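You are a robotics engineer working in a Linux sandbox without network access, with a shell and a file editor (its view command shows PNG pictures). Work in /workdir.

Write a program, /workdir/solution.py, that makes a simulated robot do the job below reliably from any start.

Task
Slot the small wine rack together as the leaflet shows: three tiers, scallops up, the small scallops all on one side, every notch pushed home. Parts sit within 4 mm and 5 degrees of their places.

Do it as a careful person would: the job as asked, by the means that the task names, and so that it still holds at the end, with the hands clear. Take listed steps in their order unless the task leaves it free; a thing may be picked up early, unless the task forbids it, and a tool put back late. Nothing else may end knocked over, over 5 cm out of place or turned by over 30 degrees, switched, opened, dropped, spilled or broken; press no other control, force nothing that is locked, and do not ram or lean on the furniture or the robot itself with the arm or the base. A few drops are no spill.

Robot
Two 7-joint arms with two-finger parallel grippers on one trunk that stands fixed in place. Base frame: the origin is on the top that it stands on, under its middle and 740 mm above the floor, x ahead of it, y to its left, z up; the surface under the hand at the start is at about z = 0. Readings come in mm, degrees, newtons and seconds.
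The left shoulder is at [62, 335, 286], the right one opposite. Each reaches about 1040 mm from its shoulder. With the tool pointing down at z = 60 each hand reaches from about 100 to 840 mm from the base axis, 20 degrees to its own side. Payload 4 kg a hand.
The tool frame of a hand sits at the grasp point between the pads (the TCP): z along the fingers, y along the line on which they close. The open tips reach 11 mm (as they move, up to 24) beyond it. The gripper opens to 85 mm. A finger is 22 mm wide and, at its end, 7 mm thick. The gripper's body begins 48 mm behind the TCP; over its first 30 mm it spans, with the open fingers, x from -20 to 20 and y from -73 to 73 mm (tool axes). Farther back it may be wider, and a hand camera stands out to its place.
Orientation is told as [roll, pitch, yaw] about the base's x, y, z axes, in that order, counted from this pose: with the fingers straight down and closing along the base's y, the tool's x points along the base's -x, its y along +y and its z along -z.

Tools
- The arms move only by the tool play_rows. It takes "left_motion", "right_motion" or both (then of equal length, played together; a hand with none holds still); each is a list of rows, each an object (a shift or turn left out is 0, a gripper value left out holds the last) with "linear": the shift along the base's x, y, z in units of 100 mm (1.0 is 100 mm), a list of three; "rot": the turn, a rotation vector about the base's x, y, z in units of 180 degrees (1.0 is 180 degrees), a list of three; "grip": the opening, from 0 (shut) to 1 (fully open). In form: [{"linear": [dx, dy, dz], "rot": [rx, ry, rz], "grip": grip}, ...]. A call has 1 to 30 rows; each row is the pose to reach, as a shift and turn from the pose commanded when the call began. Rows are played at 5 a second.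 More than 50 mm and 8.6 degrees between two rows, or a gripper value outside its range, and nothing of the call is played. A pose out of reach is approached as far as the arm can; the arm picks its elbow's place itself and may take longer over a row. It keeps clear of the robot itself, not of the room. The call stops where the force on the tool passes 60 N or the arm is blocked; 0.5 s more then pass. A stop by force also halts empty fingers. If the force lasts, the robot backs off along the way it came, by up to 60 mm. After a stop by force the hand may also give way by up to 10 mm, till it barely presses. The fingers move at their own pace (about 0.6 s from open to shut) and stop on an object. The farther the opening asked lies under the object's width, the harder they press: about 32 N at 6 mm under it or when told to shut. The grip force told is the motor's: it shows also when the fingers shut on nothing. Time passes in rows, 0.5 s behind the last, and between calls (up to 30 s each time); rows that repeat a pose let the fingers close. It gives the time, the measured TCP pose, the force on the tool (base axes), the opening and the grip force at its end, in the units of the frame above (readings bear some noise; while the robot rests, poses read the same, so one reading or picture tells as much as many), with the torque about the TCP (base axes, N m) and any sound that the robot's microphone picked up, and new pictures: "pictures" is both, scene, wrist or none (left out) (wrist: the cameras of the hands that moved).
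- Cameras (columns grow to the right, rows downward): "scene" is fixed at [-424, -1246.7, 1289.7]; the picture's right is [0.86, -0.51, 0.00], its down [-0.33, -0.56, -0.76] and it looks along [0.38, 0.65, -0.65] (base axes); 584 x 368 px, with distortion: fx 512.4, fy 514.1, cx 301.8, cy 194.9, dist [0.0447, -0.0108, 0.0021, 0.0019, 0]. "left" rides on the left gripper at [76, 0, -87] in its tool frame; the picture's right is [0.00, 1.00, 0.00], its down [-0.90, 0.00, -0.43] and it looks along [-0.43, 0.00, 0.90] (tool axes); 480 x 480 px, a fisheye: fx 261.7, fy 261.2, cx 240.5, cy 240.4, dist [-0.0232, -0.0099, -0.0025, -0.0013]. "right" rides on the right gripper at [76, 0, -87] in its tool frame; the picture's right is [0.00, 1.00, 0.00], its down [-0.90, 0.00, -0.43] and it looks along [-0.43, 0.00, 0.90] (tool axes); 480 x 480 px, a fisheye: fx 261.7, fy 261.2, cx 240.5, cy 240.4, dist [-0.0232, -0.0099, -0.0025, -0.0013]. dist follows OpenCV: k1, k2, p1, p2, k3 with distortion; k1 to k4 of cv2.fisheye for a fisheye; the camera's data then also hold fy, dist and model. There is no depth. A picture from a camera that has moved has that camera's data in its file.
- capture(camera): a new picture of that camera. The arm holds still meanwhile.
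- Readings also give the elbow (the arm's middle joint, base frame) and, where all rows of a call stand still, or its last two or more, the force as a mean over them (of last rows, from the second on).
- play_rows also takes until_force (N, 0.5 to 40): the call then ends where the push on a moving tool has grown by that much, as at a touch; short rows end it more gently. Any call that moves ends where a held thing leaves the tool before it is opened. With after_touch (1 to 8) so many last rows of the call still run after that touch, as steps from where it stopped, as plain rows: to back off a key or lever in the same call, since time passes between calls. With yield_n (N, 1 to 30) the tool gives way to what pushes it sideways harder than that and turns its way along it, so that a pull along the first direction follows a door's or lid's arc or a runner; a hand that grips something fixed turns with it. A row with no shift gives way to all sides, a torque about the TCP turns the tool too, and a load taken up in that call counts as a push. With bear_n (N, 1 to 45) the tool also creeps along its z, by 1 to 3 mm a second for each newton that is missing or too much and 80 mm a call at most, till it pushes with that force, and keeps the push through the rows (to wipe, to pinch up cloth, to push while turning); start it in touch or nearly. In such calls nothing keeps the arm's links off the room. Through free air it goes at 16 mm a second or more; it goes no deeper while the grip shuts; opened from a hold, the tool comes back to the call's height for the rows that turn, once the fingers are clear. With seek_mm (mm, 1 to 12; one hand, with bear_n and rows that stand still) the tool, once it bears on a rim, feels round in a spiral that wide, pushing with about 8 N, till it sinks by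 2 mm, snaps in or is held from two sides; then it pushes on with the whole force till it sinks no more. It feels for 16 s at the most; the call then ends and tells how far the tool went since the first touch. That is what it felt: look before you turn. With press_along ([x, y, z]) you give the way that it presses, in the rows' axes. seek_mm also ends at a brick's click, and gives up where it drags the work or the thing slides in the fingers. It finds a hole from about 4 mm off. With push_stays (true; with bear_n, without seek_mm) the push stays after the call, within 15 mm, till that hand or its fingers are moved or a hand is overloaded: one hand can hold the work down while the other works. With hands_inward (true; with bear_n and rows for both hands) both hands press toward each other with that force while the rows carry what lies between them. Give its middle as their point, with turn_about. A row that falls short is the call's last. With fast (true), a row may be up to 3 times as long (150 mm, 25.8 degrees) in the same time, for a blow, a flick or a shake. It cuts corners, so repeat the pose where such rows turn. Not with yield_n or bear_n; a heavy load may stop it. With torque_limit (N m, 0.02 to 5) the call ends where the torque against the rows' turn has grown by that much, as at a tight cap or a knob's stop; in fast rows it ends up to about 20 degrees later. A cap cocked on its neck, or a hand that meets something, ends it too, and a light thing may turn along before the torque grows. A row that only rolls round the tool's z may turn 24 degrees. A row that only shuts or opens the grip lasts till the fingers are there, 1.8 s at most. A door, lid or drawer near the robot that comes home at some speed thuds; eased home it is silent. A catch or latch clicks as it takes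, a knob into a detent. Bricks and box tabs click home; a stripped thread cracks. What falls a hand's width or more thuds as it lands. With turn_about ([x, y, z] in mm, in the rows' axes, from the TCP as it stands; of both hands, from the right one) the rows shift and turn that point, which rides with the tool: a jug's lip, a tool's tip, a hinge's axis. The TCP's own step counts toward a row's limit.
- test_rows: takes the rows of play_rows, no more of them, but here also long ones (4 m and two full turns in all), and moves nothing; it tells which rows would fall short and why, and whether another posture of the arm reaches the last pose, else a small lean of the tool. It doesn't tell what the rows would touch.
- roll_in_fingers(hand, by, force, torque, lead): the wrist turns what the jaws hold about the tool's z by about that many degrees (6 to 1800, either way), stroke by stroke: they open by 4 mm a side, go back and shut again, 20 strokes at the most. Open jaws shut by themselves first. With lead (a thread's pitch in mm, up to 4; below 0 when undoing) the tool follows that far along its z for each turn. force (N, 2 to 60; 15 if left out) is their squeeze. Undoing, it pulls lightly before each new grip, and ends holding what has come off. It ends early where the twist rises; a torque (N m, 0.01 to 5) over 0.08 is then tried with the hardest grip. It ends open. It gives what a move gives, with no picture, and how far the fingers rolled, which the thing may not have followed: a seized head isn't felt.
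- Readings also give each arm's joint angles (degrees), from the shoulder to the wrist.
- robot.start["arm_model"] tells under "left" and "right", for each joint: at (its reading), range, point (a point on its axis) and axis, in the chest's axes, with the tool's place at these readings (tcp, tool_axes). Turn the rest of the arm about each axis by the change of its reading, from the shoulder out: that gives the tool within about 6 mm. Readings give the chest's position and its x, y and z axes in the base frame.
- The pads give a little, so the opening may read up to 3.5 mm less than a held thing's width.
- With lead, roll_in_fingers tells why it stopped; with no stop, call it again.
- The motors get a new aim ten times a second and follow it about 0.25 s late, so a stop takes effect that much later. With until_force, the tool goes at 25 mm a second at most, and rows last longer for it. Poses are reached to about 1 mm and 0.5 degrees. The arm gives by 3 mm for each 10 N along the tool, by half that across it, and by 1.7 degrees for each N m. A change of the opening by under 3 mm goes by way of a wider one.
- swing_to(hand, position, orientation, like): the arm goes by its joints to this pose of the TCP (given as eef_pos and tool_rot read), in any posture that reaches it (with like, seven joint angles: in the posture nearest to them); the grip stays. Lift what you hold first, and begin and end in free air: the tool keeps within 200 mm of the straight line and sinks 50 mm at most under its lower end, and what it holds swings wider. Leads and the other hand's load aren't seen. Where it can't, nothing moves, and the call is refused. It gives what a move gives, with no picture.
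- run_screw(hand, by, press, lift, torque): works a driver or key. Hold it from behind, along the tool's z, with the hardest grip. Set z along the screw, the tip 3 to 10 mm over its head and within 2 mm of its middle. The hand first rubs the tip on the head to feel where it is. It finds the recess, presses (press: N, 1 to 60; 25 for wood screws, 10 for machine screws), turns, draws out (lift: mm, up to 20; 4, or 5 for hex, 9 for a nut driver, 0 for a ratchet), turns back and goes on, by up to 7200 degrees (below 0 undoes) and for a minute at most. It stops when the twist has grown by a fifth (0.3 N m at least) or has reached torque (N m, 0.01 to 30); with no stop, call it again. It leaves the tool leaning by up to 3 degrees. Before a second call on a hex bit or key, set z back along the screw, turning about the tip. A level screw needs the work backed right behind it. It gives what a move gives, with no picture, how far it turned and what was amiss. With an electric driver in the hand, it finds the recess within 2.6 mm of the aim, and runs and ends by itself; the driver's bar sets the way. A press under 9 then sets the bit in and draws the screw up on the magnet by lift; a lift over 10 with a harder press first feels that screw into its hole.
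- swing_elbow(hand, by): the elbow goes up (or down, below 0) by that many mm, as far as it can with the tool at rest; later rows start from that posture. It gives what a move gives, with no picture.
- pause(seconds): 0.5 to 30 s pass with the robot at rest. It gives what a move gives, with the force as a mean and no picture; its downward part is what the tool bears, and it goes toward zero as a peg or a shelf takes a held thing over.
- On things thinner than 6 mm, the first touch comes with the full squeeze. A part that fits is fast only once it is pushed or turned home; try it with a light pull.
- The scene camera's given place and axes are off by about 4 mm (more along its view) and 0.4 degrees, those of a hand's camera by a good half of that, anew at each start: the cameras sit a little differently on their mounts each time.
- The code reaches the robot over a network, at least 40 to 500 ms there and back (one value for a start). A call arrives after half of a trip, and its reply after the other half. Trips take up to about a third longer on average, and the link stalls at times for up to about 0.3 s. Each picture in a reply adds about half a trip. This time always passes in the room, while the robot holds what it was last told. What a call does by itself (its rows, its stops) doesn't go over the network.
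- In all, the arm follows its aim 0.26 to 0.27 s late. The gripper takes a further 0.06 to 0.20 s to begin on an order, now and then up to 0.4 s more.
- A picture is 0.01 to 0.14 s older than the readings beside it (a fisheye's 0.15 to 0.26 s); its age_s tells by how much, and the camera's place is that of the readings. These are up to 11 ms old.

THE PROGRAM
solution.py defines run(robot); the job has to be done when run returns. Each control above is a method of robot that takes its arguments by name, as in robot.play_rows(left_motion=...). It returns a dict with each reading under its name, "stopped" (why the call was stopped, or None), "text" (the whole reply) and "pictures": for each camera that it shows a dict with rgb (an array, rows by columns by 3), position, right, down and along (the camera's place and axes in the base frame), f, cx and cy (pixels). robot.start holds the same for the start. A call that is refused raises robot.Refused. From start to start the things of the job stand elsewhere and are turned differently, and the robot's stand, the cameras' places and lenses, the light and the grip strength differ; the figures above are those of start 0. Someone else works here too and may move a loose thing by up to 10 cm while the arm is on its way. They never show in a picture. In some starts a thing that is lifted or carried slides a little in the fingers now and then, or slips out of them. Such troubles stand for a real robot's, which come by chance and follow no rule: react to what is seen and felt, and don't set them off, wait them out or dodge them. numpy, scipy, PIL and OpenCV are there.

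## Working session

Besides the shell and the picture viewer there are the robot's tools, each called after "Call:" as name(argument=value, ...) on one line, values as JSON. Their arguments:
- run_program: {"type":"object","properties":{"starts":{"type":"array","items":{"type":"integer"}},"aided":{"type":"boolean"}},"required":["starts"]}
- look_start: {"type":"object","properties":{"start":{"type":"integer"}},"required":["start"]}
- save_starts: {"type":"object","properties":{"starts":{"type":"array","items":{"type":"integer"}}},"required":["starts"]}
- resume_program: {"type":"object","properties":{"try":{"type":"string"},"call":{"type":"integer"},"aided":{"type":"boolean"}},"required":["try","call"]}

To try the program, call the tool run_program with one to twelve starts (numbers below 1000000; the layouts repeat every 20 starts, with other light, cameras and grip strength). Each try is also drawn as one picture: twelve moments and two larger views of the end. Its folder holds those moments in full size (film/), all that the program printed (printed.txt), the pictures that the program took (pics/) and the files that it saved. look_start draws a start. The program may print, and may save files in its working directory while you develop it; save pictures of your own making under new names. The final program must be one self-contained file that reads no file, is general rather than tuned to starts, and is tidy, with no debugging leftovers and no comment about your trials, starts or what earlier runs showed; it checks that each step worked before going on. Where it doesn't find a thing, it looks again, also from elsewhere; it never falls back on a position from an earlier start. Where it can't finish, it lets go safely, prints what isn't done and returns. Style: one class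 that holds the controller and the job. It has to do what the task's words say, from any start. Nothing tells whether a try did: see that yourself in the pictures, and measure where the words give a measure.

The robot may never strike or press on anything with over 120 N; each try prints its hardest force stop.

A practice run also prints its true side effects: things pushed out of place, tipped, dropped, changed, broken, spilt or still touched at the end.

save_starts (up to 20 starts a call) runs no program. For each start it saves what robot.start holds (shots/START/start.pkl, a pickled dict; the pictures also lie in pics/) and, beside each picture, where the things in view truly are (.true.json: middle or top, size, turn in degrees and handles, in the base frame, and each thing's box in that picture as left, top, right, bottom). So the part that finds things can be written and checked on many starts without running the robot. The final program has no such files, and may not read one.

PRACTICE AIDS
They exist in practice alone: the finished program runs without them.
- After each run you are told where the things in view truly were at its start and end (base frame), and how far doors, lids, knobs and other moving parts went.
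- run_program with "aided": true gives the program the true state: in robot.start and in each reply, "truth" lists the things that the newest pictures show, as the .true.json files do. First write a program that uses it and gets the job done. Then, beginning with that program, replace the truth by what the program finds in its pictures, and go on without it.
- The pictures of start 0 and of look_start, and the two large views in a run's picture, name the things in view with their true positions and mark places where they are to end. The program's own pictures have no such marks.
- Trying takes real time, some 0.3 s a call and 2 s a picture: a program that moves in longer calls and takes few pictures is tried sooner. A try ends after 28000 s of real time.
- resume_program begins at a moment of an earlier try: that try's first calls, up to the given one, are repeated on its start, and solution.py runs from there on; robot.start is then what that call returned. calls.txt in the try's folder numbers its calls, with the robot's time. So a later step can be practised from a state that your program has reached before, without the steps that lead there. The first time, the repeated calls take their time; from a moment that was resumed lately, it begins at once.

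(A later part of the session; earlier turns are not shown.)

```bash
cd /workdir/dev && cat src/20_vision.py src/30_survey.py
```

```text
    # ------------------------------------------------------------------ board models

    @staticmethod
    def outline(kind):
        """The board's outline in its x-z plane, counter-clockwise."""
        length, height, notched_below, scallop = BOARDS[kind]
        end = length / 2
        inner, outer = end - NOTCH_INSET - NOTCH_WIDTH / 2, end - NOTCH_INSET + NOTCH_WIDTH / 2
        notch = [(inner - LEAD_IN, 0), (inner, LEAD_IN), (inner, NOTCH_DEPTH),
                 (outer, NOTCH_DEPTH), (outer, LEAD_IN), (outer + LEAD_IN, 0)]
        half = (notch if notched_below else []) + [(end, 0), (end, height - CORNER), (end - CORNER, height)]
        half += [(x, height - z) for x, z in reversed(notch)]
        if scallop:
            width, depth = scallop
            radius = (width ** 2 + depth ** 2) / (2 * depth)
            arc = np.linspace(1, -1, 15) * np.arcsin(width / radius)
            half += [(SCALLOP_AT + radius * np.sin(a), height - depth + radius * (1 - np.cos(a))) for a in arc]
        return np.array(half + [(-x, z) for x, z in reversed(half)], float)

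    def make_shape(self, kind):
        """Points on a board's edges with the faces that meet there, and a raster of its outline."""
        length, height = BOARDS[kind][:2]
        ring = self.outline(kind)
        steps = np.roll(ring, -1, axis=0) - ring
        sizes = np.linalg.norm(steps, axis=1)
        along = np.c_[steps[:, 0], 0 * sizes, steps[:, 1]] / sizes[:, None]
        normals = np.c_[along[:, 2], 0 * sizes, -along[:, 0]]
        across = np.array([0.0, 1.0, 0.0])
        rows = []
        for i, (x, z) in enumerate(ring):
            vertex = np.array([x, 0.0, z])
            count = int(np.ceil(sizes[i] / 7.0)) if sizes[i] > 2 else 0
            for k in range(count):
                for side in (-1, 1):
                    point = vertex + along[i] * sizes[i] * (k + 0.5) / count + side * across * THICK / 2
                    rows.append((point, along[i], normals[i], side * across))
            if normals[i] @ normals[i - 1] < 0.9:
                rows += [(vertex + y * across, across, normals[i - 1], normals[i]) for y in (-5.0, 0.0, 5.0)]
        points, tangents, first, second = (np.array(column) for column in zip(*rows))
        raster = np.zeros((int(height * 4) + 1, int(length * 4) + 1), np.uint8)
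        cv2.fillPoly(raster, [np.round((ring + (length / 2, 0)) * 4).astype(np.int32)], 1)
        raster = cv2.erode(raster, np.ones((3, 3), np.uint8), borderValue=0) > 0
        grid = corners(np.linspace(-length / 2 + 3, length / 2 - 3, int(length / 6)), (0,),
                       np.linspace(3, height - 3, min(8, int(height / 6))))
        body = grid[raster[(grid[:, 2] * 4).astype(int), ((grid[:, 0] + length / 2) * 4).astype(int)]]
        low, high = np.array([-length / 2, -THICK / 2, 0]), np.array([length / 2, THICK / 2, height])
        hull = corners(np.linspace(low[0], high[0], int(length / 12)), (low[1], high[1]), (0, height / 2, height))
        return Record(length=length, height=height, points=points, tangents=tangents, first=first, second=second,
                      raster=raster, body=body, hull=hull, low=low, high=high)

    def hidden_by(self, kind, pose, eye, points):
        """Which points lie behind this board, seen from the eye."""
        shape = self.shapes[kind]
        back = inverse(pose)
        starts = apply(back, points)
        rays = apply(back, eye) - starts
        distance = np.linalg.norm(rays, axis=1)
        rays = rays / distance[:, None] + 1e-9
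        near, far = (shape.low + 0.2 - starts) / rays, (shape.high - 0.2 - starts) / rays
        enter = np.maximum(np.minimum(near, far).max(axis=1), 0.6)
        leave = np.minimum(np.maximum(near, far).min(axis=1), distance)
        hidden = enter < leave
        depths = enter[hidden, None] + (leave - enter)[hidden, None] * np.linspace(0, 1, 16)
        inside = starts[hidden, None] + rays[hidden, None] * depths[..., None]
        cells = shape.raster[(inside[..., 2] * 4).astype(int), ((inside[..., 0] + shape.length / 2) * 4).astype(int)]
        hidden[hidden] = cells.any(axis=1)
        return hidden

    # ------------------------------------------------------------------ pictures

    def make_view(self, hand, picture):
        """A hand camera's picture with its wood mask and the pixels that the gripper leaves free."""
        view = Record(hand=hand, tool=self.tool(hand), image=np.asarray(picture["rgb"], np.float32),
                      focal=np.array([picture["f"], picture["fy"]]), centre=np.array([picture["cx"], picture["cy"]]),
                      dist=np.asarray(picture["dist"], float))
        opening = self.opening(hand)
        view.key = hand, self.state['time'], opening, view.tool, int(view.image.astype(np.int64).sum())  #DBG
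        free = np.zeros(view.image.shape[:2], np.uint8)
        cv2.circle(free, tuple(int(c) for c in view.centre), int(view.focal[0]), 1, -1)
        free[:3] = free[-3:] = free[:, :3] = free[:, -3:] = 0
        lens = frame(LENS_AXES, LENS_AT) @ self.mount[hand]
        for solid in self.gripper_solids(opening):
            dense = (solid[:, None, None] + np.linspace(0, 1, 5)[:, None] * (solid - solid[:, None])[:, :, None])
            pixels = self.to_pixels(view, apply(inverse(lens), dense.reshape(-1, 3)))
            cv2.fillConvexPoly(free, cv2.convexHull(np.round(pixels).astype(np.int32)), 0)
        view.free = cv2.erode(free, np.ones((5, 5), np.uint8)) > 0
        smooth = cv2.GaussianBlur(view.image, (0, 0), 0.8) + 4.0
        light = smooth.sum(axis=2)
        unclipped = view.free & (smooth.max(axis=2) < 252)
        bright = unclipped & (light > np.percentile(light[unclipped], 70))
        redness = np.log(smooth[..., 0] / smooth[..., 1])
        view.redness = redness - np.median(redness[bright])
        view.light = light / np.median(light[bright])
        view.wood = (view.redness > 0.065) & (view.light < 0.95) & view.free
        view.white = float(np.median(light[bright])) / 3
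        return view

    @staticmethod
    def finger_tip(opening):
        """How far the finger tips reach beyond the TCP."""
        return np.sqrt(57.2 ** 2 - (opening / 2 - 5.5) ** 2) - 33.0

    def gripper_solids(self, opening):
        """Convex pieces, as corner points in the tool frame, that hide the scene from the hand's camera."""
        half, tip = opening / 2, self.finger_tip(opening)
        solids = [corners((-14, 14), (-30, 30), (-47, -80))]
        for side in (-1, 1):
            solids.append(corners((-12, 12), (side * half, side * (half + 13)), (tip - 38, tip + 1)))
            solids.append(np.r_[corners((-16, 16), (side * half, side * (half + 30)), (tip - 40,)),
                                corners((-21, 21), (side * 6, side * 74), (-78,))])
        return solids

    @staticmethod
    def to_pixels(view, points):
        """Fisheye projection of points given in the camera's own frame."""
        radius = np.hypot(points[..., 0], points[..., 1]) + 1e-9
        angle = np.minimum(np.arctan2(radius, points[..., 2]), 1.45)
        bent = angle * np.polyval(np.r_[view.dist[::-1], 1.0], angle ** 2)
        return points[..., :2] * (bent / radius)[..., None] * view.focal + view.centre

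    def camera(self, view):
        return view.tool @ frame(LENS_AXES, LENS_AT) @ self.mount[view.hand]

    def project(self, view, points):
        return self.to_pixels(view, apply(inverse(self.camera(view)), points))

    @staticmethod
    def lookup(mask, pixels):
        """The values of a mask at these pixels; nothing outside the picture."""
        cells = np.round(pixels).astype(int)
        columns, rows = np.clip(cells[..., 0], 0, mask.shape[1] - 1), np.clip(cells[..., 1], 0, mask.shape[0] - 1)
        return mask[rows, columns] * ((columns == cells[..., 0]) & (rows == cells[..., 1]))

    @staticmethod
    def pose_in(part, view):
        """Where a part is in this view: a held part's pose is kept in the tool frame."""
        return view.tool @ part.pose if part.held else part.pose

    # ------------------------------------------------------------------ fitting boards to edges

    def find_edges(self, view, part, others, reach):
        """Match the part's visible edges to the picture, up to reach pixels from where they are expected."""
        shape, pose = self.shapes[part.kind], self.pose_in(part, view)
        eye = self.camera(view)[:3, 3]
        sight = apply(inverse(pose), eye) - shape.points
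        sight /= np.linalg.norm(sight, axis=1)[:, None]
        facing = np.c_[(sight * shape.first).sum(axis=1), (sight * shape.second).sum(axis=1)]
        rim = facing.min(axis=1) < 0.04
        points = apply(pose, shape.points)
        pixels = self.project(view, points)
        keep = (facing.max(axis=1) > 0.1) & self.lookup(view.free, pixels)
        if reach > 3.5:
            keep &= rim
        for other in others:
            if keep.any():
                keep[keep] = ~self.hidden_by(other.kind, self.pose_in(other, view), eye, points[keep])
        if keep.sum() < 4:
            return None
        points, pixels, rim = points[keep], pixels[keep], rim[keep]
        tangents = self.project(view, points + 0.5 * shape.tangents[keep] @ pose[:3, :3].T) - pixels
        stretch = np.linalg.norm(tangents, axis=1)
        tangents /= stretch[:, None] + 1e-9
        normals = np.c_[-tangents[:, 1], tangents[:, 0]]
        outward = self.project(view, points + 0.3 * (shape.first + shape.second)[keep] @ pose[:3, :3].T) - pixels
        normals *= np.where((outward * normals).sum(axis=1) < 0, -1, 1)[:, None]

        offsets = np.arange(-reach - 1.5, reach + 1.6, 0.5)
        strips = (pixels[:, None] + offsets[:, None] * normals[:, None]).astype(np.float32)
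        profile = sum(cv2.remap(view.image, strips + np.float32(k * tangents[:, None]), None, cv2.INTER_LINEAR)
                      for k in (-1.0, 0.0, 1.0)) / (3 * view.white)
        change = profile[:, 4:] + profile[:, 3:-1] - profile[:, 1:-3] - profile[:, :-4]
        slope = np.linalg.norm(change, axis=2) / 5.2
        offsets = offsets[2:-2]
        peak = (slope[:, 1:-1] >= slope[:, :-2]) & (slope[:, 1:-1] > slope[:, 2:])
        if reach > 3.5:
            peak &= change[:, 1:-1].sum(axis=2) > 0
        merit = peak * slope[:, 1:-1] * np.exp(-0.5 * (offsets[1:-1] / (0.8 * reach)) ** 2)
        best, rows = merit.argmax(axis=1) + 1, np.arange(len(points))
        before, strength, after = slope[rows, best - 1], slope[rows, best], slope[rows, best + 1]
        offset = offsets[best] + 0.25 * (after - before) / np.maximum(2 * strength - before - after, 1e-6)
        found = pixels + offset[:, None] * normals
        good = (merit.max(axis=1) > 0) & (strength > 0.015) & (stretch * np.linalg.norm(points - eye, axis=1) > 30)
        good &= self.lookup(view.free, found) & (self.lookup(view.redness, found - 2 * normals) > 0.06)
        clear = rim & (self.lookup(view.redness, found + 3 * normals) < 0.08)
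        weight = np.where(clear, 1.0, 0.25) * np.minimum(1.0, strength / 0.08) ** 2
        return Record(view=view, part=part, points=shape.points[keep][good], normals=normals[good], found=found[good],
                      weight=weight[good], clear=clear[good], expected=len(points))

    def linearise(self, edges):
        """Residuals in pixels, and their slopes for a twist of the part and of the camera, each in its own frame."""
        view = edges.view
        relative = inverse(self.camera(view)) @ self.pose_in(edges.part, view)
        seen = apply(relative, edges.points)
        pixels = self.to_pixels(view, seen)
        residual = ((edges.found - pixels) * edges.normals).sum(axis=1) - self.fringe[view.hand] * edges.clear
        slope = np.stack([((self.to_pixels(view, seen + 0.01 * unit) - pixels) * edges.normals).sum(axis=1) / 0.01
                          for unit in np.eye(3)], axis=1)
        own = slope @ relative[:3, :3]
        return (residual, np.c_[own, np.radians(np.cross(edges.points, own))],
                -np.c_[slope, np.radians(np.cross(seen, slope)), -1.0 * edges.clear])

    def fit(self, views, parts, scene, reaches, calibrate=False):
        """Refine the poses of parts (and the cameras' mounts) on the edges in these views.

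        A part's give holds the spread allowed around its pose, per axis of its own frame."""
        starts = [part.pose.copy() for part in parts]
        size = 6 * len(parts) + 14
        camera_at = {hand: 6 * len(parts) + 7 * i for i, hand in enumerate(HANDS)}
        prior = block_diag(*[np.diag(part.give ** -2.0) for part in parts], self.mount_trust)
        camera_drift = np.zeros(14)
        for reach in reaches:
            matches = [(i, self.find_edges(view, part, scene, reach)) for view in views for i, part in enumerate(parts)]
            matches = [(i, edges) for i, edges in matches if edges and len(edges.points)]
            for _ in range(3):
                normal, pull = np.zeros((size, size)), np.zeros(size)
                for i, edges in matches:
                    edges.residual, of_part, of_camera = self.linearise(edges)
                    weight = edges.weight / (1 + (edges.residual / (0.25 * reach)) ** 2) ** 2 / 0.5 ** 2
                    slopes = np.c_[of_part, of_camera * calibrate]
                    cells = np.r_[6 * i + np.arange(6), camera_at[edges.view.hand] + np.arange(7)]
                    normal[np.ix_(cells, cells)] += slopes.T @ (slopes * weight[:, None])
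                    pull[cells] += slopes.T @ (edges.residual * weight)
                drift = [untwist(inverse(start) @ part.pose) for start, part in zip(starts, parts)]
                step = np.linalg.solve(normal + prior, pull - prior @ np.concatenate(drift + [camera_drift]))
                camera_drift += step[-14:]
                for i, part in enumerate(parts):
                    part.pose = part.pose @ twist(step[6 * i:6 * i + 6])
                for hand, at in camera_at.items():
                    self.mount[hand] = self.mount[hand] @ twist(step[at:at + 6])
                    self.fringe[hand] += step[at + 6]
        if calibrate:
            covariance = np.linalg.inv(normal + prior)[-14:, -14:]
            self.mount_trust = np.linalg.inv(covariance + np.diag(np.tile(MOUNT_WANDER, 2) ** 2))
        for i, part in enumerate(parts):
            own = [edges for j, edges in matches if j == i]
            part.expected = sum(edges.expected for edges in own)
            part.match = sum((np.abs(edges.residual) < 0.8).sum() for edges in own) / max(part.expected, 1)

    def search(self, views, part, scene, lifts, pitches):
        """Fit the part from each of these heights and slopes, counted from its pose; keep the best and plainest fit."""
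        top = frame(origin=(0, 0, self.shapes[part.kind].height))
        fits, pivot = [], part.pose @ top
        for lift, pitch, _ in corners(lifts, pitches, (0,)):
            part.pose = pivot @ frame(turn("y", pitch), (0, 0, lift)) @ inverse(top)
            self.fit(views, [part], scene, (6, 4, 3, 2))
            shift = np.abs(untwist(inverse(pivot) @ part.pose @ top))
            fits.append((part.match - 0.05 * min(shift[0] + shift[4], 4), part.match, part.pose))
        _, part.match, part.pose = max(fits, key=lambda fit: fit[0])
    # ------------------------------------------------------------------ finding things

    def table_reach(self, view):
        """How far to the left this view shows the table, and whether it shows the table's edge there."""
        eye = self.camera(view)[:3, 3]
        xs, ys = np.arange(140.0, 640.0, 8.0), np.arange(eye[1] - 40, eye[1] + 480, 3.0)
        pixels = self.project(view, corners(xs, ys, (0,))).reshape(len(xs), len(ys), 2)
        plain = view.free & ~(cv2.dilate(np.uint8(view.wood), np.ones((5, 5), np.uint8)) > 0)
        light, usable = np.log(self.lookup(view.light, pixels) + 0.02), self.lookup(plain, pixels)
        usable = usable[:, 4:] & usable[:, :-4]
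        rows = usable.sum(axis=0)
        drop = (np.clip(light[:, :-4] - light[:, 4:], -0.2, 0.2) * usable).sum(axis=0) / np.maximum(rows, 20)
        edges = np.flatnonzero((drop > 0.1) & (rows >= 8))
        if len(edges):
            return ys[edges[0] + drop[edges[0]:edges[0] + 5].argmax() + 2], True
        seen = np.flatnonzero(rows >= 20)
        return (ys[seen[-1]] if len(seen) else eye[1]), False

    def find_wall(self):
        """Move the left hand outward till it sees the table's left edge; a wall stands just beyond it."""
        views = [self.look(hand) for hand in HANDS]
        self.table_left, seen = self.table_reach(views[0])
        for hand in HANDS:
            self.state = self.robot.swing_elbow(hand=hand, by=300)
        for _ in range(4):
            self.travel({hand: self.rest_pose(hand) for hand in HANDS}, floor=200, pictures=True)
            views += [self.look(hand) for hand in HANDS]
            if not seen:
                self.table_left, seen = self.table_reach(views[-2])
            if seen:
                break
        return views

    def sweep(self, stations):
        """Take both hands along the table, side by side, and look down at each station (x, step, z, yaw)."""
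        goals = [{hand: tool_pose(x, self.table_left - 150 - SURVEY_STEP * (step + 4 * i), z, yaw)
                  for i, hand in enumerate(HANDS)} for x, step, z, yaw in stations]
        for hand in HANDS:
            self.retire(hand)
        for hand in HANDS:
            self.ready_arm(hand, [goal[hand] for goal in goals])
        views = []
        for goal in goals:
            self.travel(goal, floor=min(goal["left"][2, 3], 200), opening=FULL_OPENING, pictures=True)
            views += [self.look(hand) for hand in HANDS]
        return views
```

```bash
cd /workdir/dev && cat src/35_find.py
```

```text
    def layer(self, views, z):
        """For each cell of a level grid over the table: how many views see it, and how many of them see wood."""
        xs, ys = np.arange(TABLE_BACK, TABLE_FRONT, GRID), self.table_left + np.arange(-TABLE_WIDTH - 20, 30, GRID)
        points = corners(xs, ys, (z,)).reshape(len(xs), len(ys), 3)
        seen, wood = np.zeros((2, len(xs), len(ys)), np.float32)
        for view in views:
            cover = self.lookup(view.free + np.uint8(view.wood), self.project(view, points))
            seen += cover > 0
            wood += cover > 1
        return Record(points=points, seen=seen, wood=wood)

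    def solid_layer(self, views, z):
        """Cells that no view sees through."""
        layer = self.layer(views, z)
        layer.values = np.clip(1 - (layer.seen - layer.wood) / 2.5, 0, 1) * np.minimum(layer.wood / 2, 1)
        return layer

    @staticmethod
    def scan(layers, patterns, yaws, count):
        """The best places (score, pose) for patterns of weighted points, one pattern for each layer."""
        half = int(max(np.linalg.norm(points, axis=1).max() for points, _ in patterns) / GRID) + 2
        best, best_yaw = np.full((2,) + layers[0].values.shape, -1.0)
        for yaw in yaws:
            score = 0
            for layer, (points, weights) in zip(layers, patterns):
                cells = np.round(points @ turn("z", yaw)[:2, :2].T / GRID).astype(int) + half
                kernel = np.zeros((2 * half + 1, 2 * half + 1), np.float32)
                np.add.at(kernel, tuple(cells.T), weights)
                score = score + cv2.filter2D(layer.values, -1, kernel, borderType=cv2.BORDER_CONSTANT)
            best_yaw[score > best] = yaw
            best = np.maximum(best, score)
        places = []
        for _ in range(count):
            cell = np.unravel_index(best.argmax(), best.shape)
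            pose = upright(*layers[0].points[cell][:2], best_yaw[cell])
            places.append((best[cell], pose))
            local = np.abs(apply(inverse(pose), layers[0].points))
            best[(local[..., 0] < 45) & (local[..., 1] < 11)] = -1
        return places

    @staticmethod
    def bar_pattern(length, width):
        """Wood over a bar's footprint, and less of it beside the bar and beyond its ends."""
        points = corners(np.arange(-length / 2 - 20, length / 2 + 20, 1.5), np.arange(-90, 90.1, 1.5), (0,))[:, :2]
        along, across = (np.abs(points) - (length / 2, width / 2)).T
        inside = (along < -2) & (across < -2)
        beside = (along < 0) & (across > 3) & (across < 9)
        beyond = (along > 3) & (across < -2)
        weights = inside / inside.sum() - 0.35 * beside / beside.sum() - 0.2 * beyond / beyond.sum()
        return points[weights != 0], weights[weights != 0]

    def find_leaflet(self, views):
        """The pose of the middle of the sheet's lower edge, found by its drawings; None if they don't show."""
        across, layers, patterns = np.arange(-SHEET_WIDTH / 2, SHEET_WIDTH / 2, 1.5), [], []
        for slope in (23, 40, 60, 78, 120, 145):
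            layer = self.layer(views, slope * np.cos(np.radians(SHEET_LEAN)))
            layer.values = layer.wood / np.maximum(layer.seen, 1)
            inked = sum((across > a) & (across < b) for a, b, low, high in DRAWINGS if low < slope < high) > 0
            points = np.c_[np.full(len(across), slope * np.sin(np.radians(SHEET_LEAN))), across]
            layers.append(layer)
            patterns.append((points, (inked / inked.sum() - ~inked / (~inked).sum()) / 6))
        (score, pose), = self.scan(layers, patterns, np.arange(-15, 15.1, 1.5), 1)
        return pose if score > 0.4 else None

    def support(self, views, part, points=None):
        """The share of the part's body, or of these points of it, that the views show as wood."""
        seen = wood = 0
        for view in views:
            pixels = self.project(view, apply(self.pose_in(part, view), self.shapes[part.kind].body if points is None else points))
            seen += self.lookup(view.free, pixels).sum()
            wood += self.lookup(view.wood, pixels).sum()
        return wood / max(seen, 1)

    def overlaps(self, part, others):
        """Whether the part would run through one of the others."""
        points = apply(part.pose, self.shapes[part.kind].body)
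        for other in others:
            shape, local = self.shapes[other.kind], apply(inverse(other.pose), points)
            if ((local > shape.low - (0, 5, 0)) & (local < shape.high + (0, 5, 0))).all(axis=1).mean() > 0.04:
                return True
        return False

    @staticmethod
    def new_part(kind, pose, give=STANDING_GIVE):
        return Record(kind=kind, pose=pose, give=give, held=None, slot=None, match=0.0, expected=0)

    def candidates(self, views, known, z, length, width, count):
        """The likeliest places (score, pose) for a bar of wood at this height, apart from the known parts."""
        layer = self.solid_layer(views, z)
        for part in known:
            column = self.part_column(part.kind, part.pose)
            layer.values.flat[np.maximum(*self.gaps(layer.points.reshape(-1, 3), column))[0] < 3] = 0
        return self.scan([layer], [self.bar_pattern(length, width)], np.arange(0, 180, 2.0), count)

    def find_standing(self, views, kinds, known, calibrate=False):
        """Standing parts of these kinds, apart from the known ones: bars of solid cells, tested on their edges."""
        found = []
        for group, z in ((("side",), 92), (("bottle", "neck"), 17), (("foot",), 17)):
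            count = len(found) + sum(kind in group for kind in kinds)
            if len(found) == count:
                continue
            for score, pose in self.candidates(views, known + found, z, self.shapes[group[0]].length, THICK, 30):
                part, scene = self.new_part(group[0], pose), known + found
                if len(found) < count and score > 0.4 and not self.overlaps(part, scene):
                    self.fit(views, [part], scene + [part], (5, 4, 3))
                    if self.support(views, part) > 0.93 and not self.overlaps(part, scene):
                        found.append(part)
        if found:
            self.fit(views, found, known + found, (4, 3, 2), calibrate)
            self.sort_rails(views, [part for part in found if part.kind == "bottle"], kinds, known + found)
            self.fit(views, found, known + found, (3, 2, 2), calibrate)
        return [part for part in found if part.match > 0.45 and not self.upside_down(views, part, known + found)]

    def flip(self, kind):
        """The turn that exchanges a board's upper and lower edges."""
        return frame(turn("y", 180), (0, 0, self.shapes[kind].height))

    def upside_down(self, views, part, scene):
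        twin = self.new_part(part.kind, part.pose @ self.flip(part.kind))
        self.fit(views, [twin], [other for other in scene if other is not part] + [twin], (3, 2, 2))
        debug('  flip?', part.kind, round(part.match, 3), round(twin.match - part.match, 3))  #DBG
        return twin.match > part.match + 0.02

    def sort_rails(self, views, rails, kinds, scene):
        """Tell neck rails from bottle rails by which scallops fit their edges."""
        leads = []
        for rail in rails:
            matches = []
            for rail.kind in ("neck", "bottle"):
                self.fit(views, [rail], scene, (2,))
                matches.append(rail.match)
            leads.append(matches[0] - matches[1])
        necks = np.clip((np.array(leads) > 0).sum(), len(rails) - kinds.count("bottle"), kinds.count("neck"))
        for index in np.argsort(leads)[::-1][:necks]:
            rails[index].kind = "neck"

    def laid(self, kind, pose):
        """The pose of a board that lies flat, with its middle over this place."""
        return pose @ frame(turn("x", 90), (0, self.shapes[kind].height / 2, THICK / 2))

    def shares(self, views, masks, points):
        """The mean of each view's masks (first axis) at these points, over the views that see them."""
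        sums = 0
        for view, own in zip(views, masks):
            pixels = self.project(view, points)
            sums = sums + np.array([self.lookup(mask * view.free, pixels) for mask in (np.float32(1), *own)])
        return sums[1:] / np.maximum(sums[0], 3)

    def heap(self, views, known):
        """Points that could be on the edges of boards not yet known, with how much the views speak for that."""
        masks = []
        for view in views:
            strange = cv2.dilate(np.uint8(self.strange_wood(view, known)), np.ones((5, 5)))
            image = cv2.GaussianBlur(np.uint8(np.clip(view.image * 200 / view.white, 0, 255)), (0, 0), 1.0)
            distance = cv2.distanceTransform(np.uint8(cv2.Canny(image, 20, 50) * strange == 0), cv2.DIST_L2, 3)
            masks.append((cv2.dilate(np.uint8(view.wood), np.ones((5, 5))), strange, np.exp(-np.minimum(distance, 9) ** 2 / 5)))
        top = max([100] + [self.part_column(part.kind, part.pose)[-1] for part in known]) + 130
        points = corners(*(np.arange(*span, 3 * GRID) for span in (
            (TABLE_BACK, TABLE_FRONT), (self.table_left - TABLE_WIDTH, self.table_left), (GRID, top))))
        wood, strange, _ = self.shares(views, masks, points)
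        points = (points[(wood > 0.6) & (strange > 0.2), None] + corners(*[(-GRID, 0, GRID)] * 3)).reshape(-1, 3)
        wood, strange, edge = self.shares(views, masks, points)
        return Record(points=points, values=np.clip(4 * wood - 3, 0, 1) * (0.15 * strange + edge))

    def fill_heap(self, heap, kind):
        """Poses in which a board's edges suit the heap best: drawn at random, and improved by ever smaller steps."""
        shape, random = self.shapes[kind], np.random.default_rng(0)
        if (heap.values > 0.5).sum() < 100:
            return []
        origin = heap.points.min(axis=0) - 4 * GRID
        cells = np.round((heap.points - origin) / GRID).astype(int)
        sharp = np.zeros(cells.max(axis=0) + 5, np.float32)
        sharp[tuple(cells.T)] = heap.values
        soft = gaussian_filter(maximum_filter(sharp, 3), 1.2)
        middle = np.array([0, 0, shape.height / 2])
        probes = random.permutation(shape.points)[:120] - middle
        places, ends = random.choice(heap.points, (2, 30000), p=heap.values ** 4 / (heap.values ** 4).sum())
        x, y, z = (ends - places).T
        angles = np.c_[random.uniform(0, 2 * np.pi, len(x)), -np.arctan2(z, np.hypot(x, y)), np.arctan2(y, x)]
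        axes = Rotation.from_euler("xyz", angles).as_matrix()
        offsets = random.choice((-1, 1), (len(x), 3)) * (shape.high - middle) * np.c_[random.random(len(x)), x * 0 + 1, x * 0 + 1]
        places = places + np.einsum("nij,nj->ni", axes, offsets)
        for step in np.geomspace(14, 1, 24):
            cells = np.round((places[:, None] + probes @ axes.transpose(0, 2, 1) - origin) / GRID).astype(int)
            scores = (soft if step > 4 else sharp)[tuple(np.clip(cells, 0, np.array(sharp.shape) - 1).T)].mean(axis=0)
            best = scores.reshape(60, -1).argmax(axis=1) + len(scores) // 60 * np.arange(60)
            scores, places, axes = scores[best], np.repeat(places[best], 40, axis=0), np.repeat(axes[best], 40, axis=0)
            jitter = random.normal(size=(2400, 6)) * step * (random.random((2400, 6)) < 0.4) * (2, 1, 1, 1, 1, 1)
            jitter[::40] = 0
            places = places + np.einsum("nij,nj->ni", axes, jitter[:, :3])
            axes = axes @ Rotation.from_rotvec(jitter[:, 3:] / (shape.height / 2, 100, 100)).as_matrix()
        poses = []
        for index in np.argsort(-scores):
            pose = frame(axes[40 * index], places[40 * index])
            shifts = [inverse(other) @ pose for other in poses]
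            if all(np.linalg.norm(shift[:3, 3]) > 8 or abs(np.diag(shift)).min() < 0.97 for shift in shifts):
                poses.append(pose)
                debug('  fill', kind, round(float(scores[index]), 2), (scores > scores[index] - 0.02).sum(), pose[:3, 3], pose[:3, 0], pose[:3, 2])  #DBG
            if len(poses) == 3:
                break
        return [pose @ frame(turn("x", roll)) @ frame(origin=-middle) for pose in poses for roll in (0, 180)]

    def bed_down(self, part):
        """If a board rests squarely on the table, make its pose say so exactly; set its give to match."""
        shape, axis = self.shapes[part.kind], np.abs(part.pose[2, :3]).argmax()
        middle = (shape.low + shape.high) / 2
        spin = Rotation.from_rotvec(np.cross(part.pose[:3, axis] * np.sign(part.pose[2, axis]), (0, 0, 1))).as_matrix()
        place = np.r_[apply(part.pose, middle)[:2], (shape.high - middle)[axis]]
        square = frame(spin @ part.pose[:3, :3], place) @ frame(origin=-middle)
        part.give = PERCHED_GIVE
        if axis and np.abs(apply(square, shape.hull) - apply(part.pose, shape.hull)).max() < 4:
            part.pose, part.give = square, LYING_GIVE if axis == 1 else STANDING_GIVE

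    def find_fallen(self, views, kinds, known):
        """The most convincing board of one of these kinds in any pose, if there is one."""
        options, heap = [], self.heap(views, known)
        for kind in sorted(set(kinds)):
            for pose in self.fill_heap(heap, kind):
                part = self.new_part(kind, pose, FALLEN_GIVE)
                self.fit(views, [part], known + [part], (6, 5, 4, 3, 2))
                self.bed_down(part)
                debug('  lying?', kind, round(part.match, 3), part.expected, round(self.support(views, part), 2), untwist(inverse(pose) @ part.pose))  #DBG
                if part.match > 0.5 and self.support(views, part) > 0.85:
                    options.append(part)
        return max(options, key=lambda part: part.match, default=None)

    def find_parts(self, views, calibrate):
        """Every board that these views show: in the rack, standing on the table, or fallen over."""
        def missing():
            return list((Counter(STOCK) - Counter(part.kind for part in found)).elements())

        found = self.find_rack(views)
        found += self.find_standing(views, missing(), found, calibrate)
        while missing() and self.leaflet is not None and (part := self.find_fallen(views, missing(), found)):
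            debug('FALLEN', part.kind, apply(part.pose, (0, 0, self.shapes[part.kind].height / 2)), part.pose[2, :3], round(part.match, 2))  #DBG
            found.append(part)
        return found

    def follow_rack(self, views):
        """Find the rack by its feet and lowest rails after it has been pushed about, and refit its boards."""
        seated = [slot.part for slot in self.slots if slot.part]
        bars = [(inverse(self.site) @ part.pose, *self.bar_pattern(self.shapes[part.kind].length, THICK))
                for part in seated[:4]]
        points = np.vstack([apply(pose, np.c_[points, 0 * weights])[:, :2] for pose, points, weights in bars])
        pattern = points, np.concatenate([weights for *_, weights in bars]) / len(bars)
        (score, site), = self.scan([self.solid_layer(views, 22)], [pattern], yaw_of(self.site) + np.arange(-60, 61, 1.5), 1)
        debug('  RACK moved', round(score, 2), untwist(inverse(self.site) @ site))  #DBG
        for part in seated:
            part.pose, part.give = site @ inverse(self.site) @ part.pose, STANDING_GIVE
        self.site = site
        self.fit(views, seated, seated, (5, 4, 3, 2))
        self.follow_site()

    def review_slot(self, views, slot):
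        """Find out whether a board is home in this slot; return it, or one that only perches on the notches."""
        known, place = slot.part, self.site @ slot.local
        part = self.new_part(slot.kind, known.pose if known else place, PERCHED_GIVE)
        scene = [other.part for other in self.slots if other.part and other is not slot] + [part]
        self.fit(views, [part], scene, (4, 3, 2))
        if slot.tier and part.match < 0.55:
            self.search(views, part, scene, (0, 5, 11, 16, 22), (-4, 0, 4))
        debug('  slot', slot.tier, bool(slot.part), self.misfit(part.kind, part.pose, place), round(part.match, 2), round(self.support(views, part), 2))  #DBG
        if part.match < 0.45 or self.support(views, part) < 0.9:
            slot.part = known if known and slot.tier and self.support(views, known) > 0.9 else None
            return slot.part
        along, across, height = self.misfit(part.kind, part.pose, place)
        slot.part = part if height < 4.5 and max(along, across) < (6 if slot.tier else 2) else None
        if slot.part:
            part.slot, part.pose = slot, upright(*part.pose[:2, 3], yaw_of(part.pose), LEVELS[slot.tier])
        return part

    def find_rack(self, views):
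        """The boards that are in or on the rack now; a board that slipped from the hand may have landed there."""
        seated = [slot.part for slot in self.slots if slot.part]
        if len(seated) > 2 and min(self.support(views, part) for part in seated[:4]) < 0.85:
            self.follow_rack(views)
        top = max(len(seated) - 1, 0) // 2
        found = []
        for slot in self.slots:
            due = slot.tier and all(self.supports(slot))
            found.append(self.review_slot(views, slot) if slot.tier >= top and (slot.part or due) else slot.part)
        return [part for part in found if part]

    def strange_wood(self, view, known):
        """The pixels that show wood over the table where none of the known parts is."""
        low, high = (TABLE_BACK + 60, self.table_left - TABLE_WIDTH + 30), (self.table_front(), self.table_left - 5)
        ring = corners(*zip(low, high), (0,))[[0, 1, 3, 2]]
        rim = np.vstack([np.linspace(a, b, 60) for a, b in zip(ring, np.roll(ring, -1, axis=0))])
        mask = np.zeros(view.wood.shape, np.uint8)
        cv2.fillPoly(mask, [np.int32(self.project(view, rim))], 1)
        sheet = self.leaflet @ frame(turn("y", SHEET_LEAN))
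        pieces = [apply(sheet, corners((-15, 15), (y, y + 60), (z, z + 60)))
                  for y in np.arange(-SHEET_WIDTH / 2, SHEET_WIDTH / 2, 60) for z in np.arange(0, SHEET_HEIGHT, 60)]
        for part in known:
            shape = self.shapes[part.kind]
            cuts = np.linspace(shape.low[0] - 3, shape.high[0] + 3, 7)
            pieces += [apply(self.pose_in(part, view), corners(cuts[i:i + 2], (-12, 12), (0, shape.height + 2)))
                       for i in range(6)]
        for piece in pieces:
            cv2.fillConvexPoly(mask, cv2.convexHull(np.int32(np.round(self.project(view, piece)))), 0)
        return (mask > 0) & view.wood

    def surprise(self, view):
        """The size in pixels of the solid patches of wood that nothing known accounts for."""
        mask = np.uint8(self.strange_wood(view, self.parts) & (view.redness > 0.16))
        return int(cv2.morphologyEx(mask, cv2.MORPH_OPEN, np.ones((5, 5), np.uint8)).sum())
```

```bash
cd /workdir/dev && python ev.py 026 2>&1 | grep -E '^(68|73|71)'; python t32.py 026 2>&1 | head -10; grep -nE 'MOVE|STOP|PUTBACK|FALLEN|survey|RIGHT|SET|slot|width' ../runs/026_start68/debug.txt | sed -n '8,40p' | cut -c1-200
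```

```text
68 S12 | u | STOP(347.5 side right 371.4 stopped in row 16 (right hand): the held thing left the t) | ASTRAY 371.4 right [-104.7    9.6    2.4   -0.    -0.6   -0.3] [9.3, -13.3, -31.0, 117.7,  | PUTBACK 371.4 False [ 197.5 -166.3  297.3] | S12 | S12 | done 555.2 0
71 S12 | park | width 0.0 | u | u | S11 | S12 | u | u | S12 | done 641.4 0
73 u | u | S12 | park | width 0.0 | S11 | S12 | u | slide(279.9 neck right: [ -0.2 -25.8   0.3]) | slide(360.1 side left: [ 1.1 -7.8 -0.6]) | u | STOP(563.2 neck left 581.5 stopped in row 11 (left hand): the held thing left the to) | ASTRAY 581.5 left [  19.6 -214.   135.2    0.2    0.4  -10. ] [0.6, 4.5, 5.6, 127.6, -0.2, | PUTBACK 581.5 False [328.1 351.4 185.2] | u | S12 | u | S12 | done 692.1 0
026_start67 492 least room (33, 24.2) 
026_start68 554 least room (81, 486.2) 
026_start69 605 least room (124, 422.7) 
026_start70 490 least room (49, 468.9) 
026_start71 596 least room (87, 449.4) 
026_start72 596 least room (88, 444.3) 
026_start73 699 least room (154, 575.4) 
026_start74 794 least room (188, 393.1) 
026_start82 546 least room (103, 256.3) 
026_start83 693 least room (145, 434.9) 
68:MOVE 244.3 bottle left [335.2 288.8] -> [ 300.  -139.2  114. ] 0 slot hold [ 0.   0.  33.2] 0 0 4.6
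78:MOVE 281.4 neck left [406.4 237.5] -> [299.1  17.8 114. ] 0 slot hold [ 0.   0.  33.2] 0 0 4.5
88:MOVE 312.8 side left [ 221.2 -328. ] -> [411.4 -61.3 136. ] -90 slot hold [ 0.   0.  91.2] 0 0 5.7
99:MOVE 347.5 side right [ 233.2 -496.5] -> [187.6 -61.4 136. ] 90 slot hold [ 0.   0.  91.2] 0 0 6.9
104:  STOP 371.4 stopped in row 16 (right hand): the held thing left the tool; the commanded pose is now the measured one
106:  PUTBACK 371.4 False [ 197.5 -166.3  297.3]
107:  slot 4 True [0.1 0.4 0.2] 0.64 1.0
108:  slot 4 False [1.1 3.2 5.7] 0.19 0.27
112:survey 405.3 12 [('s', 214, -310), ('n', 338, 343), ('b', 324, 459)] 0.75
113:MOVE 405.3 side left [ 214.1 -310. ] -> [187.6 -61.4 136. ] -90 slot hold [ 0.   0.  91.2] 0 0 4.4
123:MOVE 446.1 neck left [338.4 343.3] -> [299.4  16.8 216. ] 0 slot hold [ 0.   0.  33.2] 0 0 5.7
133:MOVE 475.5 bottle left [323.5 459. ] -> [ 299.4 -140.2  216. ] 0 slot hold [ 0.   0.  33.2] 0 0 6.9
143:  slot 5 True [0.  0.4 0.2] 0.87 0.99
144:  slot 5 True [0.1 0.3 0.1] 0.86 1.0
145:survey 543.7 12 [] 9
```

View /workdir/runs/026_start73/film.png

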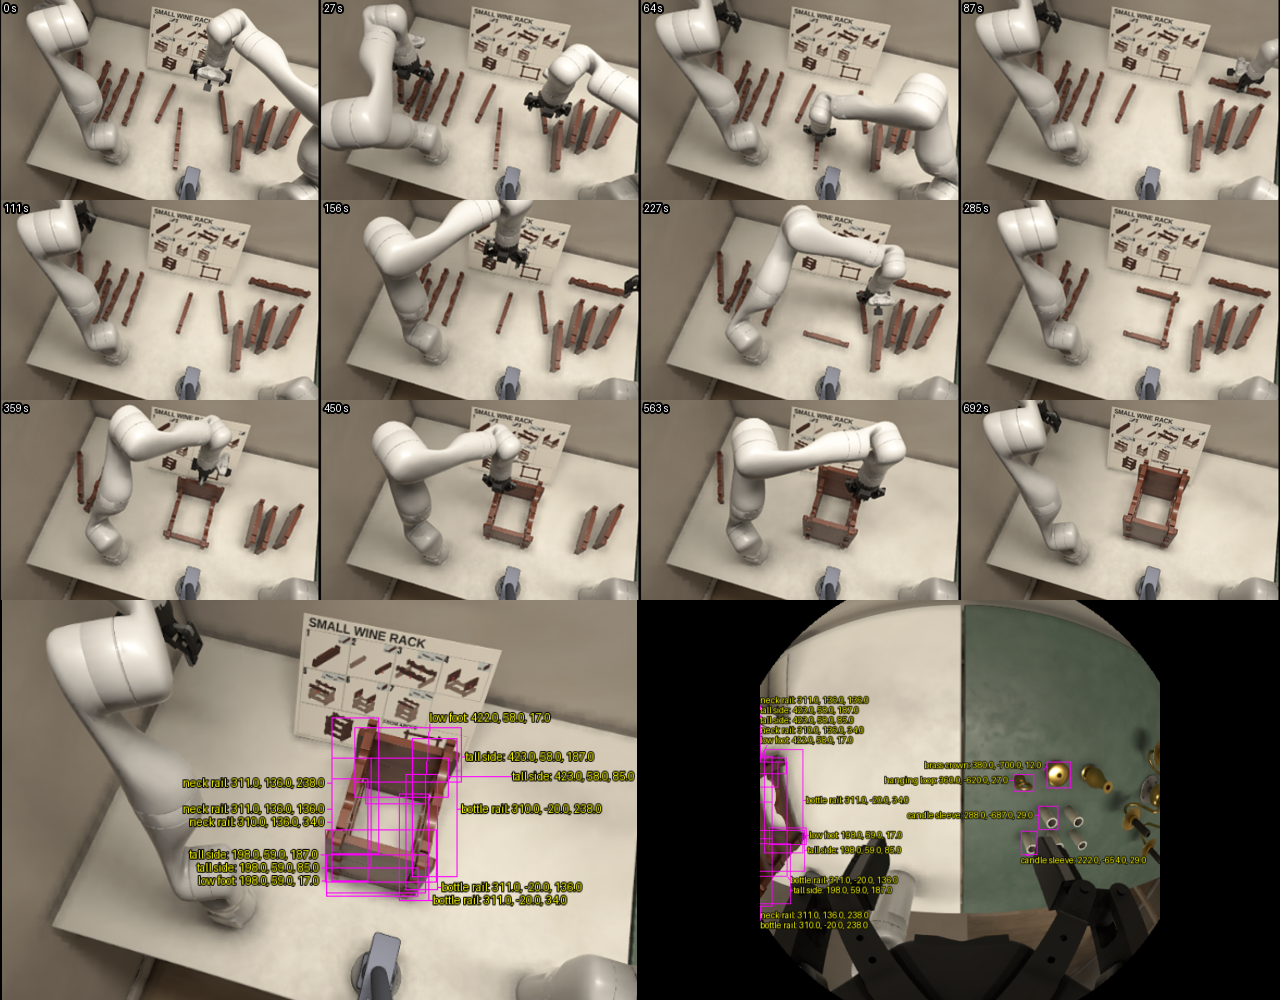

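```bash
cd /workdir/dev && for s in 71 73; do echo == $s; grep -nE 'MOVE|STOP|PUTBACK|FALLEN|survey|RIGHT|SET|slot|width|pick|fill|lying|flip' ../runs/026_start$s/debug.txt | grep -v 'flip?' | sed -n '1,32p' | cut -c1-260; done
```

```text
== 71
13:survey 36.9 12 [('s', 385, -457), ('s', 300, -247), ('s', 329, -382), ('s', 386, -317), ('n', 260, -42), ('b', 324, 200), ('b', 293, 431), ('b', 422, 318), ('n', 383, 379), ('n', 389, 509), ('f', 318, 53), ('f', 285, -168)] 0.76
14:MOVE 36.9 foot left [318.1  53.1] -> [422.   0.   0.] -90 slot hold [ 0.  0. 29.] 0 0 1.7
15:  pick 57.2 [-0.3 -0.4 -0.   0.   0.  -0.2] 0.69 surprise 0
21:MOVE 79.4 neck right [260.4 -41.9] -> [ 580.  -403.8    0. ] 90 PARK hold [ 0.   0.  33.2] 0 0 2.9
22:  pick 93.0 [-0.   0.2  0.  -0.  -0.   0. ] 0.81 surprise 0
28:MOVE 115.3 foot left [ 284.7 -168. ] -> [198.8  -0.5   0. ] -90 slot hold [-22.    0.   39.2] 0 0 6.4
29:  pick 127.0 [ 0.   0.4 -0.   0.   0.  -0.1] 0.67 surprise 0
30:  width 0.0
35:  slot 0 True [0.5 0.7 0.2] 0.84 1.0
46:survey 173.2 11 [('s', 384, -457), ('s', 299, -247), ('s', 329, -382), ('s', 386, -317), ('b', 324, 201), ('b', 293, 431), ('b', 422, 318), ('n', 383, 379), ('n', 389, 509), ('f', 260, -91)] 0.78
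47:  slot 0 True [0.4 0.7 0.3] 0.8 1.0
59:survey 211.5 12 [('s', 384, -457), ('s', 299, -247), ('s', 386, -317), ('s', 329, -382), ('b', 324, 201), ('b', 293, 431), ('b', 422, 318), ('n', 383, 379), ('n', 389, 509), ('n', 580, -403), ('f', 260, -91)] 0.78
60:MOVE 211.5 foot right [259.6 -90.7] -> [198.8  -0.5   0. ] 90 slot hold [ 0.  0. 29.] 0 0 2.4
61:  pick 236.7 [-0.  -0.2  0.   0.   0.  -0.2] 0.7 surprise 0
67:MOVE 257.1 bottle left [323.8 200.7] -> [310.8 -78.7  12. ] 0 slot hold [ 0.   0.  33.2] 0 0 2.5
70:  pick 270.4 [-0.5 -0.1  0.  -0.  -0.  -0. ] 0.84 surprise 0
79:MOVE 295.7 neck right [ 579.8 -402.7] -> [310.2  78.1  12. ] 0 slot hold [ 0.   0.  33.2] 0 0 6.8
81:  pick 308.2 [-0.3 -0.1  0.  -0.   0.  -0.1] 0.85 surprise 0
90:MOVE 336.8 side right [ 299.4 -246.6] -> [422.5  -1.   34. ] 90 slot hold [ 0.   0.  91.2] 0 0 3.8
91:  pick 342.0 [ 0.1 -0.1  0.  -0.   0.  -0.1] 0.79 surprise 0
100:MOVE 368.0 side right [ 386.2 -316.9] -> [198.3   0.2  34. ] 90 slot hold [ 0.   0.  91.2] 0 0 4.9
101:  pick 373.9 [ 0.2 -0.3  0.  -0.  -0.   0. ] 0.74 surprise 0
111:MOVE 401.0 bottle left [421.7 318.5] -> [310.5 -78.6 114. ] 0 slot hold [ 0.   0.  33.2] 0 0 4.4
112:  pick 409.0 [-0.4 -0.2  0.   0.  -0.  -0.1] 0.86 surprise 0
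121:MOVE 437.7 neck left [388.8 509.3] -> [309.7  78.3 114. ] 0 slot hold [ 0.   0.  33.2] 0 0 7.2
122:  pick 444.8 [-0.1 -0.2  0.   0.   0.  -0.1] 0.83 surprise 0
131:MOVE 469.5 side right [ 328.7 -382.3] -> [198.1   0.9 136. ] 89 slot hold [ 0.   0.  91.2] 0 0 5.6
132:  pick 478.5 [-0.  -0.2  0.   0.  -0.  -0. ] 0.76 surprise 0
141:MOVE 502.8 side right [ 384.4 -456.9] -> [422.1  -1.1 136. ] 90 slot hold [ 0.   0.  91.2] 0 0 6.7
142:  pick 507.2 [ 0.   0.2  0.  -0.  -0.  -0.1] 0.76 surprise 0
151:MOVE 534.2 bottle left [292.9 431. ] -> [311.5 -78.  216. ] 0 slot hold [ 0.   0.  33.2] 0 0 6.4
152:  pick 543.1 [-0.1 -0.5  0.  -0.   0.  -0. ] 0.85 surprise 0
== 73
17:survey 38.2 12 [('s', 366, -353), ('s', 324, -264), ('s', 219, -155), ('s', 340, -212), ('n', 193, 93), ('b', 316, 429), ('b', 318, 343), ('b', 332, 527), ('n', 240, 479), ('n', 355, 627), ('f', 338, 191), ('f', 370, -75)] 0.75
18:MOVE 38.2 neck right [193.2  93.5] -> [ 560.  -300.7    0. ] 90 PARK hold [ 0.   0.  33.2] 0 0 3.2
19:  pick 62.4 [ 0.1 -0.6 -0.   0.   0.   0. ] 0.77 surprise 0
25:MOVE 88.4 foot left [338.1 191.2] -> [198.  60.   0.] -90 slot hold [ 0.  0. 29.] 0 0 2.7
26:  pick 97.5 [-0.4 -0.3 -0.   0.   0.   0. ] 0.74 surprise 0
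27:  width 0.0
39:  fill neck 0.17 7 [ 504.6 -159.1   76.9] [ 0.4 -0.6 -0.7] [ 0.3  0.8 -0.4]
40:  fill neck 0.16 11 [ 500.4 -166.2   79.9] [ 0.4 -0.4 -0.8] [ 0.3  0.9 -0.3]
41:  fill neck 0.16 13 [ 472.9 -215.1  111.1] [ 0.5  0.1 -0.8] [0.1 1.  0.1]
42:  lying? neck 0.132 318 0.62 [ -4.9 -13.2   6.9 -20.5  -1.1  -3.1]
43:  lying? neck 0.154 234 0.59 [ 0.4  5.8 -8.9  3.3  2.3  6.3]
44:  lying? neck 0.265 68 0.1 [-0.7  4.1  3.1 -1.9  2.1 -0.1]
45:  lying? neck 0.302 106 0.61 [-2.6  6.5 -7.   0.3 -0.   5.1]
46:  lying? neck 0.113 381 0.21 [-5.9 -8.2  5.2 -6.7 -3.5 -3.8]
47:  lying? neck 0.031 542 0.02 [-4.5 -0.4 -2.   1.1  2.9  1.1]
48:survey 133.8 11 [('s', 366, -352), ('s', 324, -263), ('s', 219, -154), ('s', 340, -211), ('b', 332, 527), ('b', 316, 429), ('b', 318, 344), ('n', 240, 479), ('n', 355, 627), ('f', 316, 95), ('f', 370, -74)] 0.74
61:survey 171.7 12 [('s', 366, -352), ('s', 340, -211), ('s', 219, -154), ('s', 324, -263), ('b', 332, 527), ('b', 318, 344), ('n', 240, 479), ('b', 316, 429), ('n', 560, -301), ('n', 355, 627), ('f', 316, 95), ('f', 370, -74)] 0.76
62:MOVE 171.7 foot left [316.5  94.8] -> [198.  60.   0.] -90 slot hold [ 0.  0. 29.] 0 0 1.3
65:  pick 202.0 [-0.1 -0.6 -0.  -0.  -0.  -0. ] 0.76 surprise 0
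71:MOVE 222.9 foot left [370.3 -74.2] -> [421.8  58.2   0. ] -90 slot hold [ 0.  0. 29.] 0 0 3.0
72:  pick 227.2 [ 0.3  1.2 -0.   0.   0.  -0.1] 0.8 surprise 0
78:MOVE 250.2 bottle left [318.4 343.6] -> [309.3 -19.8  12. ] 0 slot hold [ 0.   0.  33.2] 0 0 4.0
79:  pick 255.1 [-0.2 -0.1 -0.  -0.  -0.  -0.1] 0.86 surprise 0
88:MOVE 279.9 neck right [ 560.4 -300.7] -> [309.2 137.3  12. ] 0 slot hold [ 0.   0.  33.2] 0 0 6.2
89:  pick 290.8 [-0.1 -0.2  0.  -0.   0.  -0.1] 0.8 surprise 0
99:MOVE 317.8 side left [ 218.8 -154.4] -> [422.   57.3  34. ] -91 slot hold [ 0.   0.  91.2] 0 0 3.6
100:  pick 332.2 [-0.4  0.5 -0.   0.  -0.  -0. ] 0.8 surprise 0
109:MOVE 360.1 side left [ 339.9 -210.9] -> [198.3  59.7  34. ] -90 slot hold [ 0.   0.  91.2] 0 0 4.2
110:  pick 365.8 [-0.2 -0.2 -0.  -0.  -0.  -0. ] 0.8 surprise 35
120:MOVE 395.1 bottle left [315.7 429.1] -> [311.  -20.2 114. ] 0 slot hold [ 0.   0.  33.2] 0 0 4.8
123:  pick 406.7 [-0.2  0.2 -0.  -0.  -0.  -0.1] 0.84 surprise 35
132:MOVE 432.3 neck left [239.9 478.9] -> [309.7 137.  114. ] 0 slot hold [22.   0.  33.2] 0 0 7.9
```

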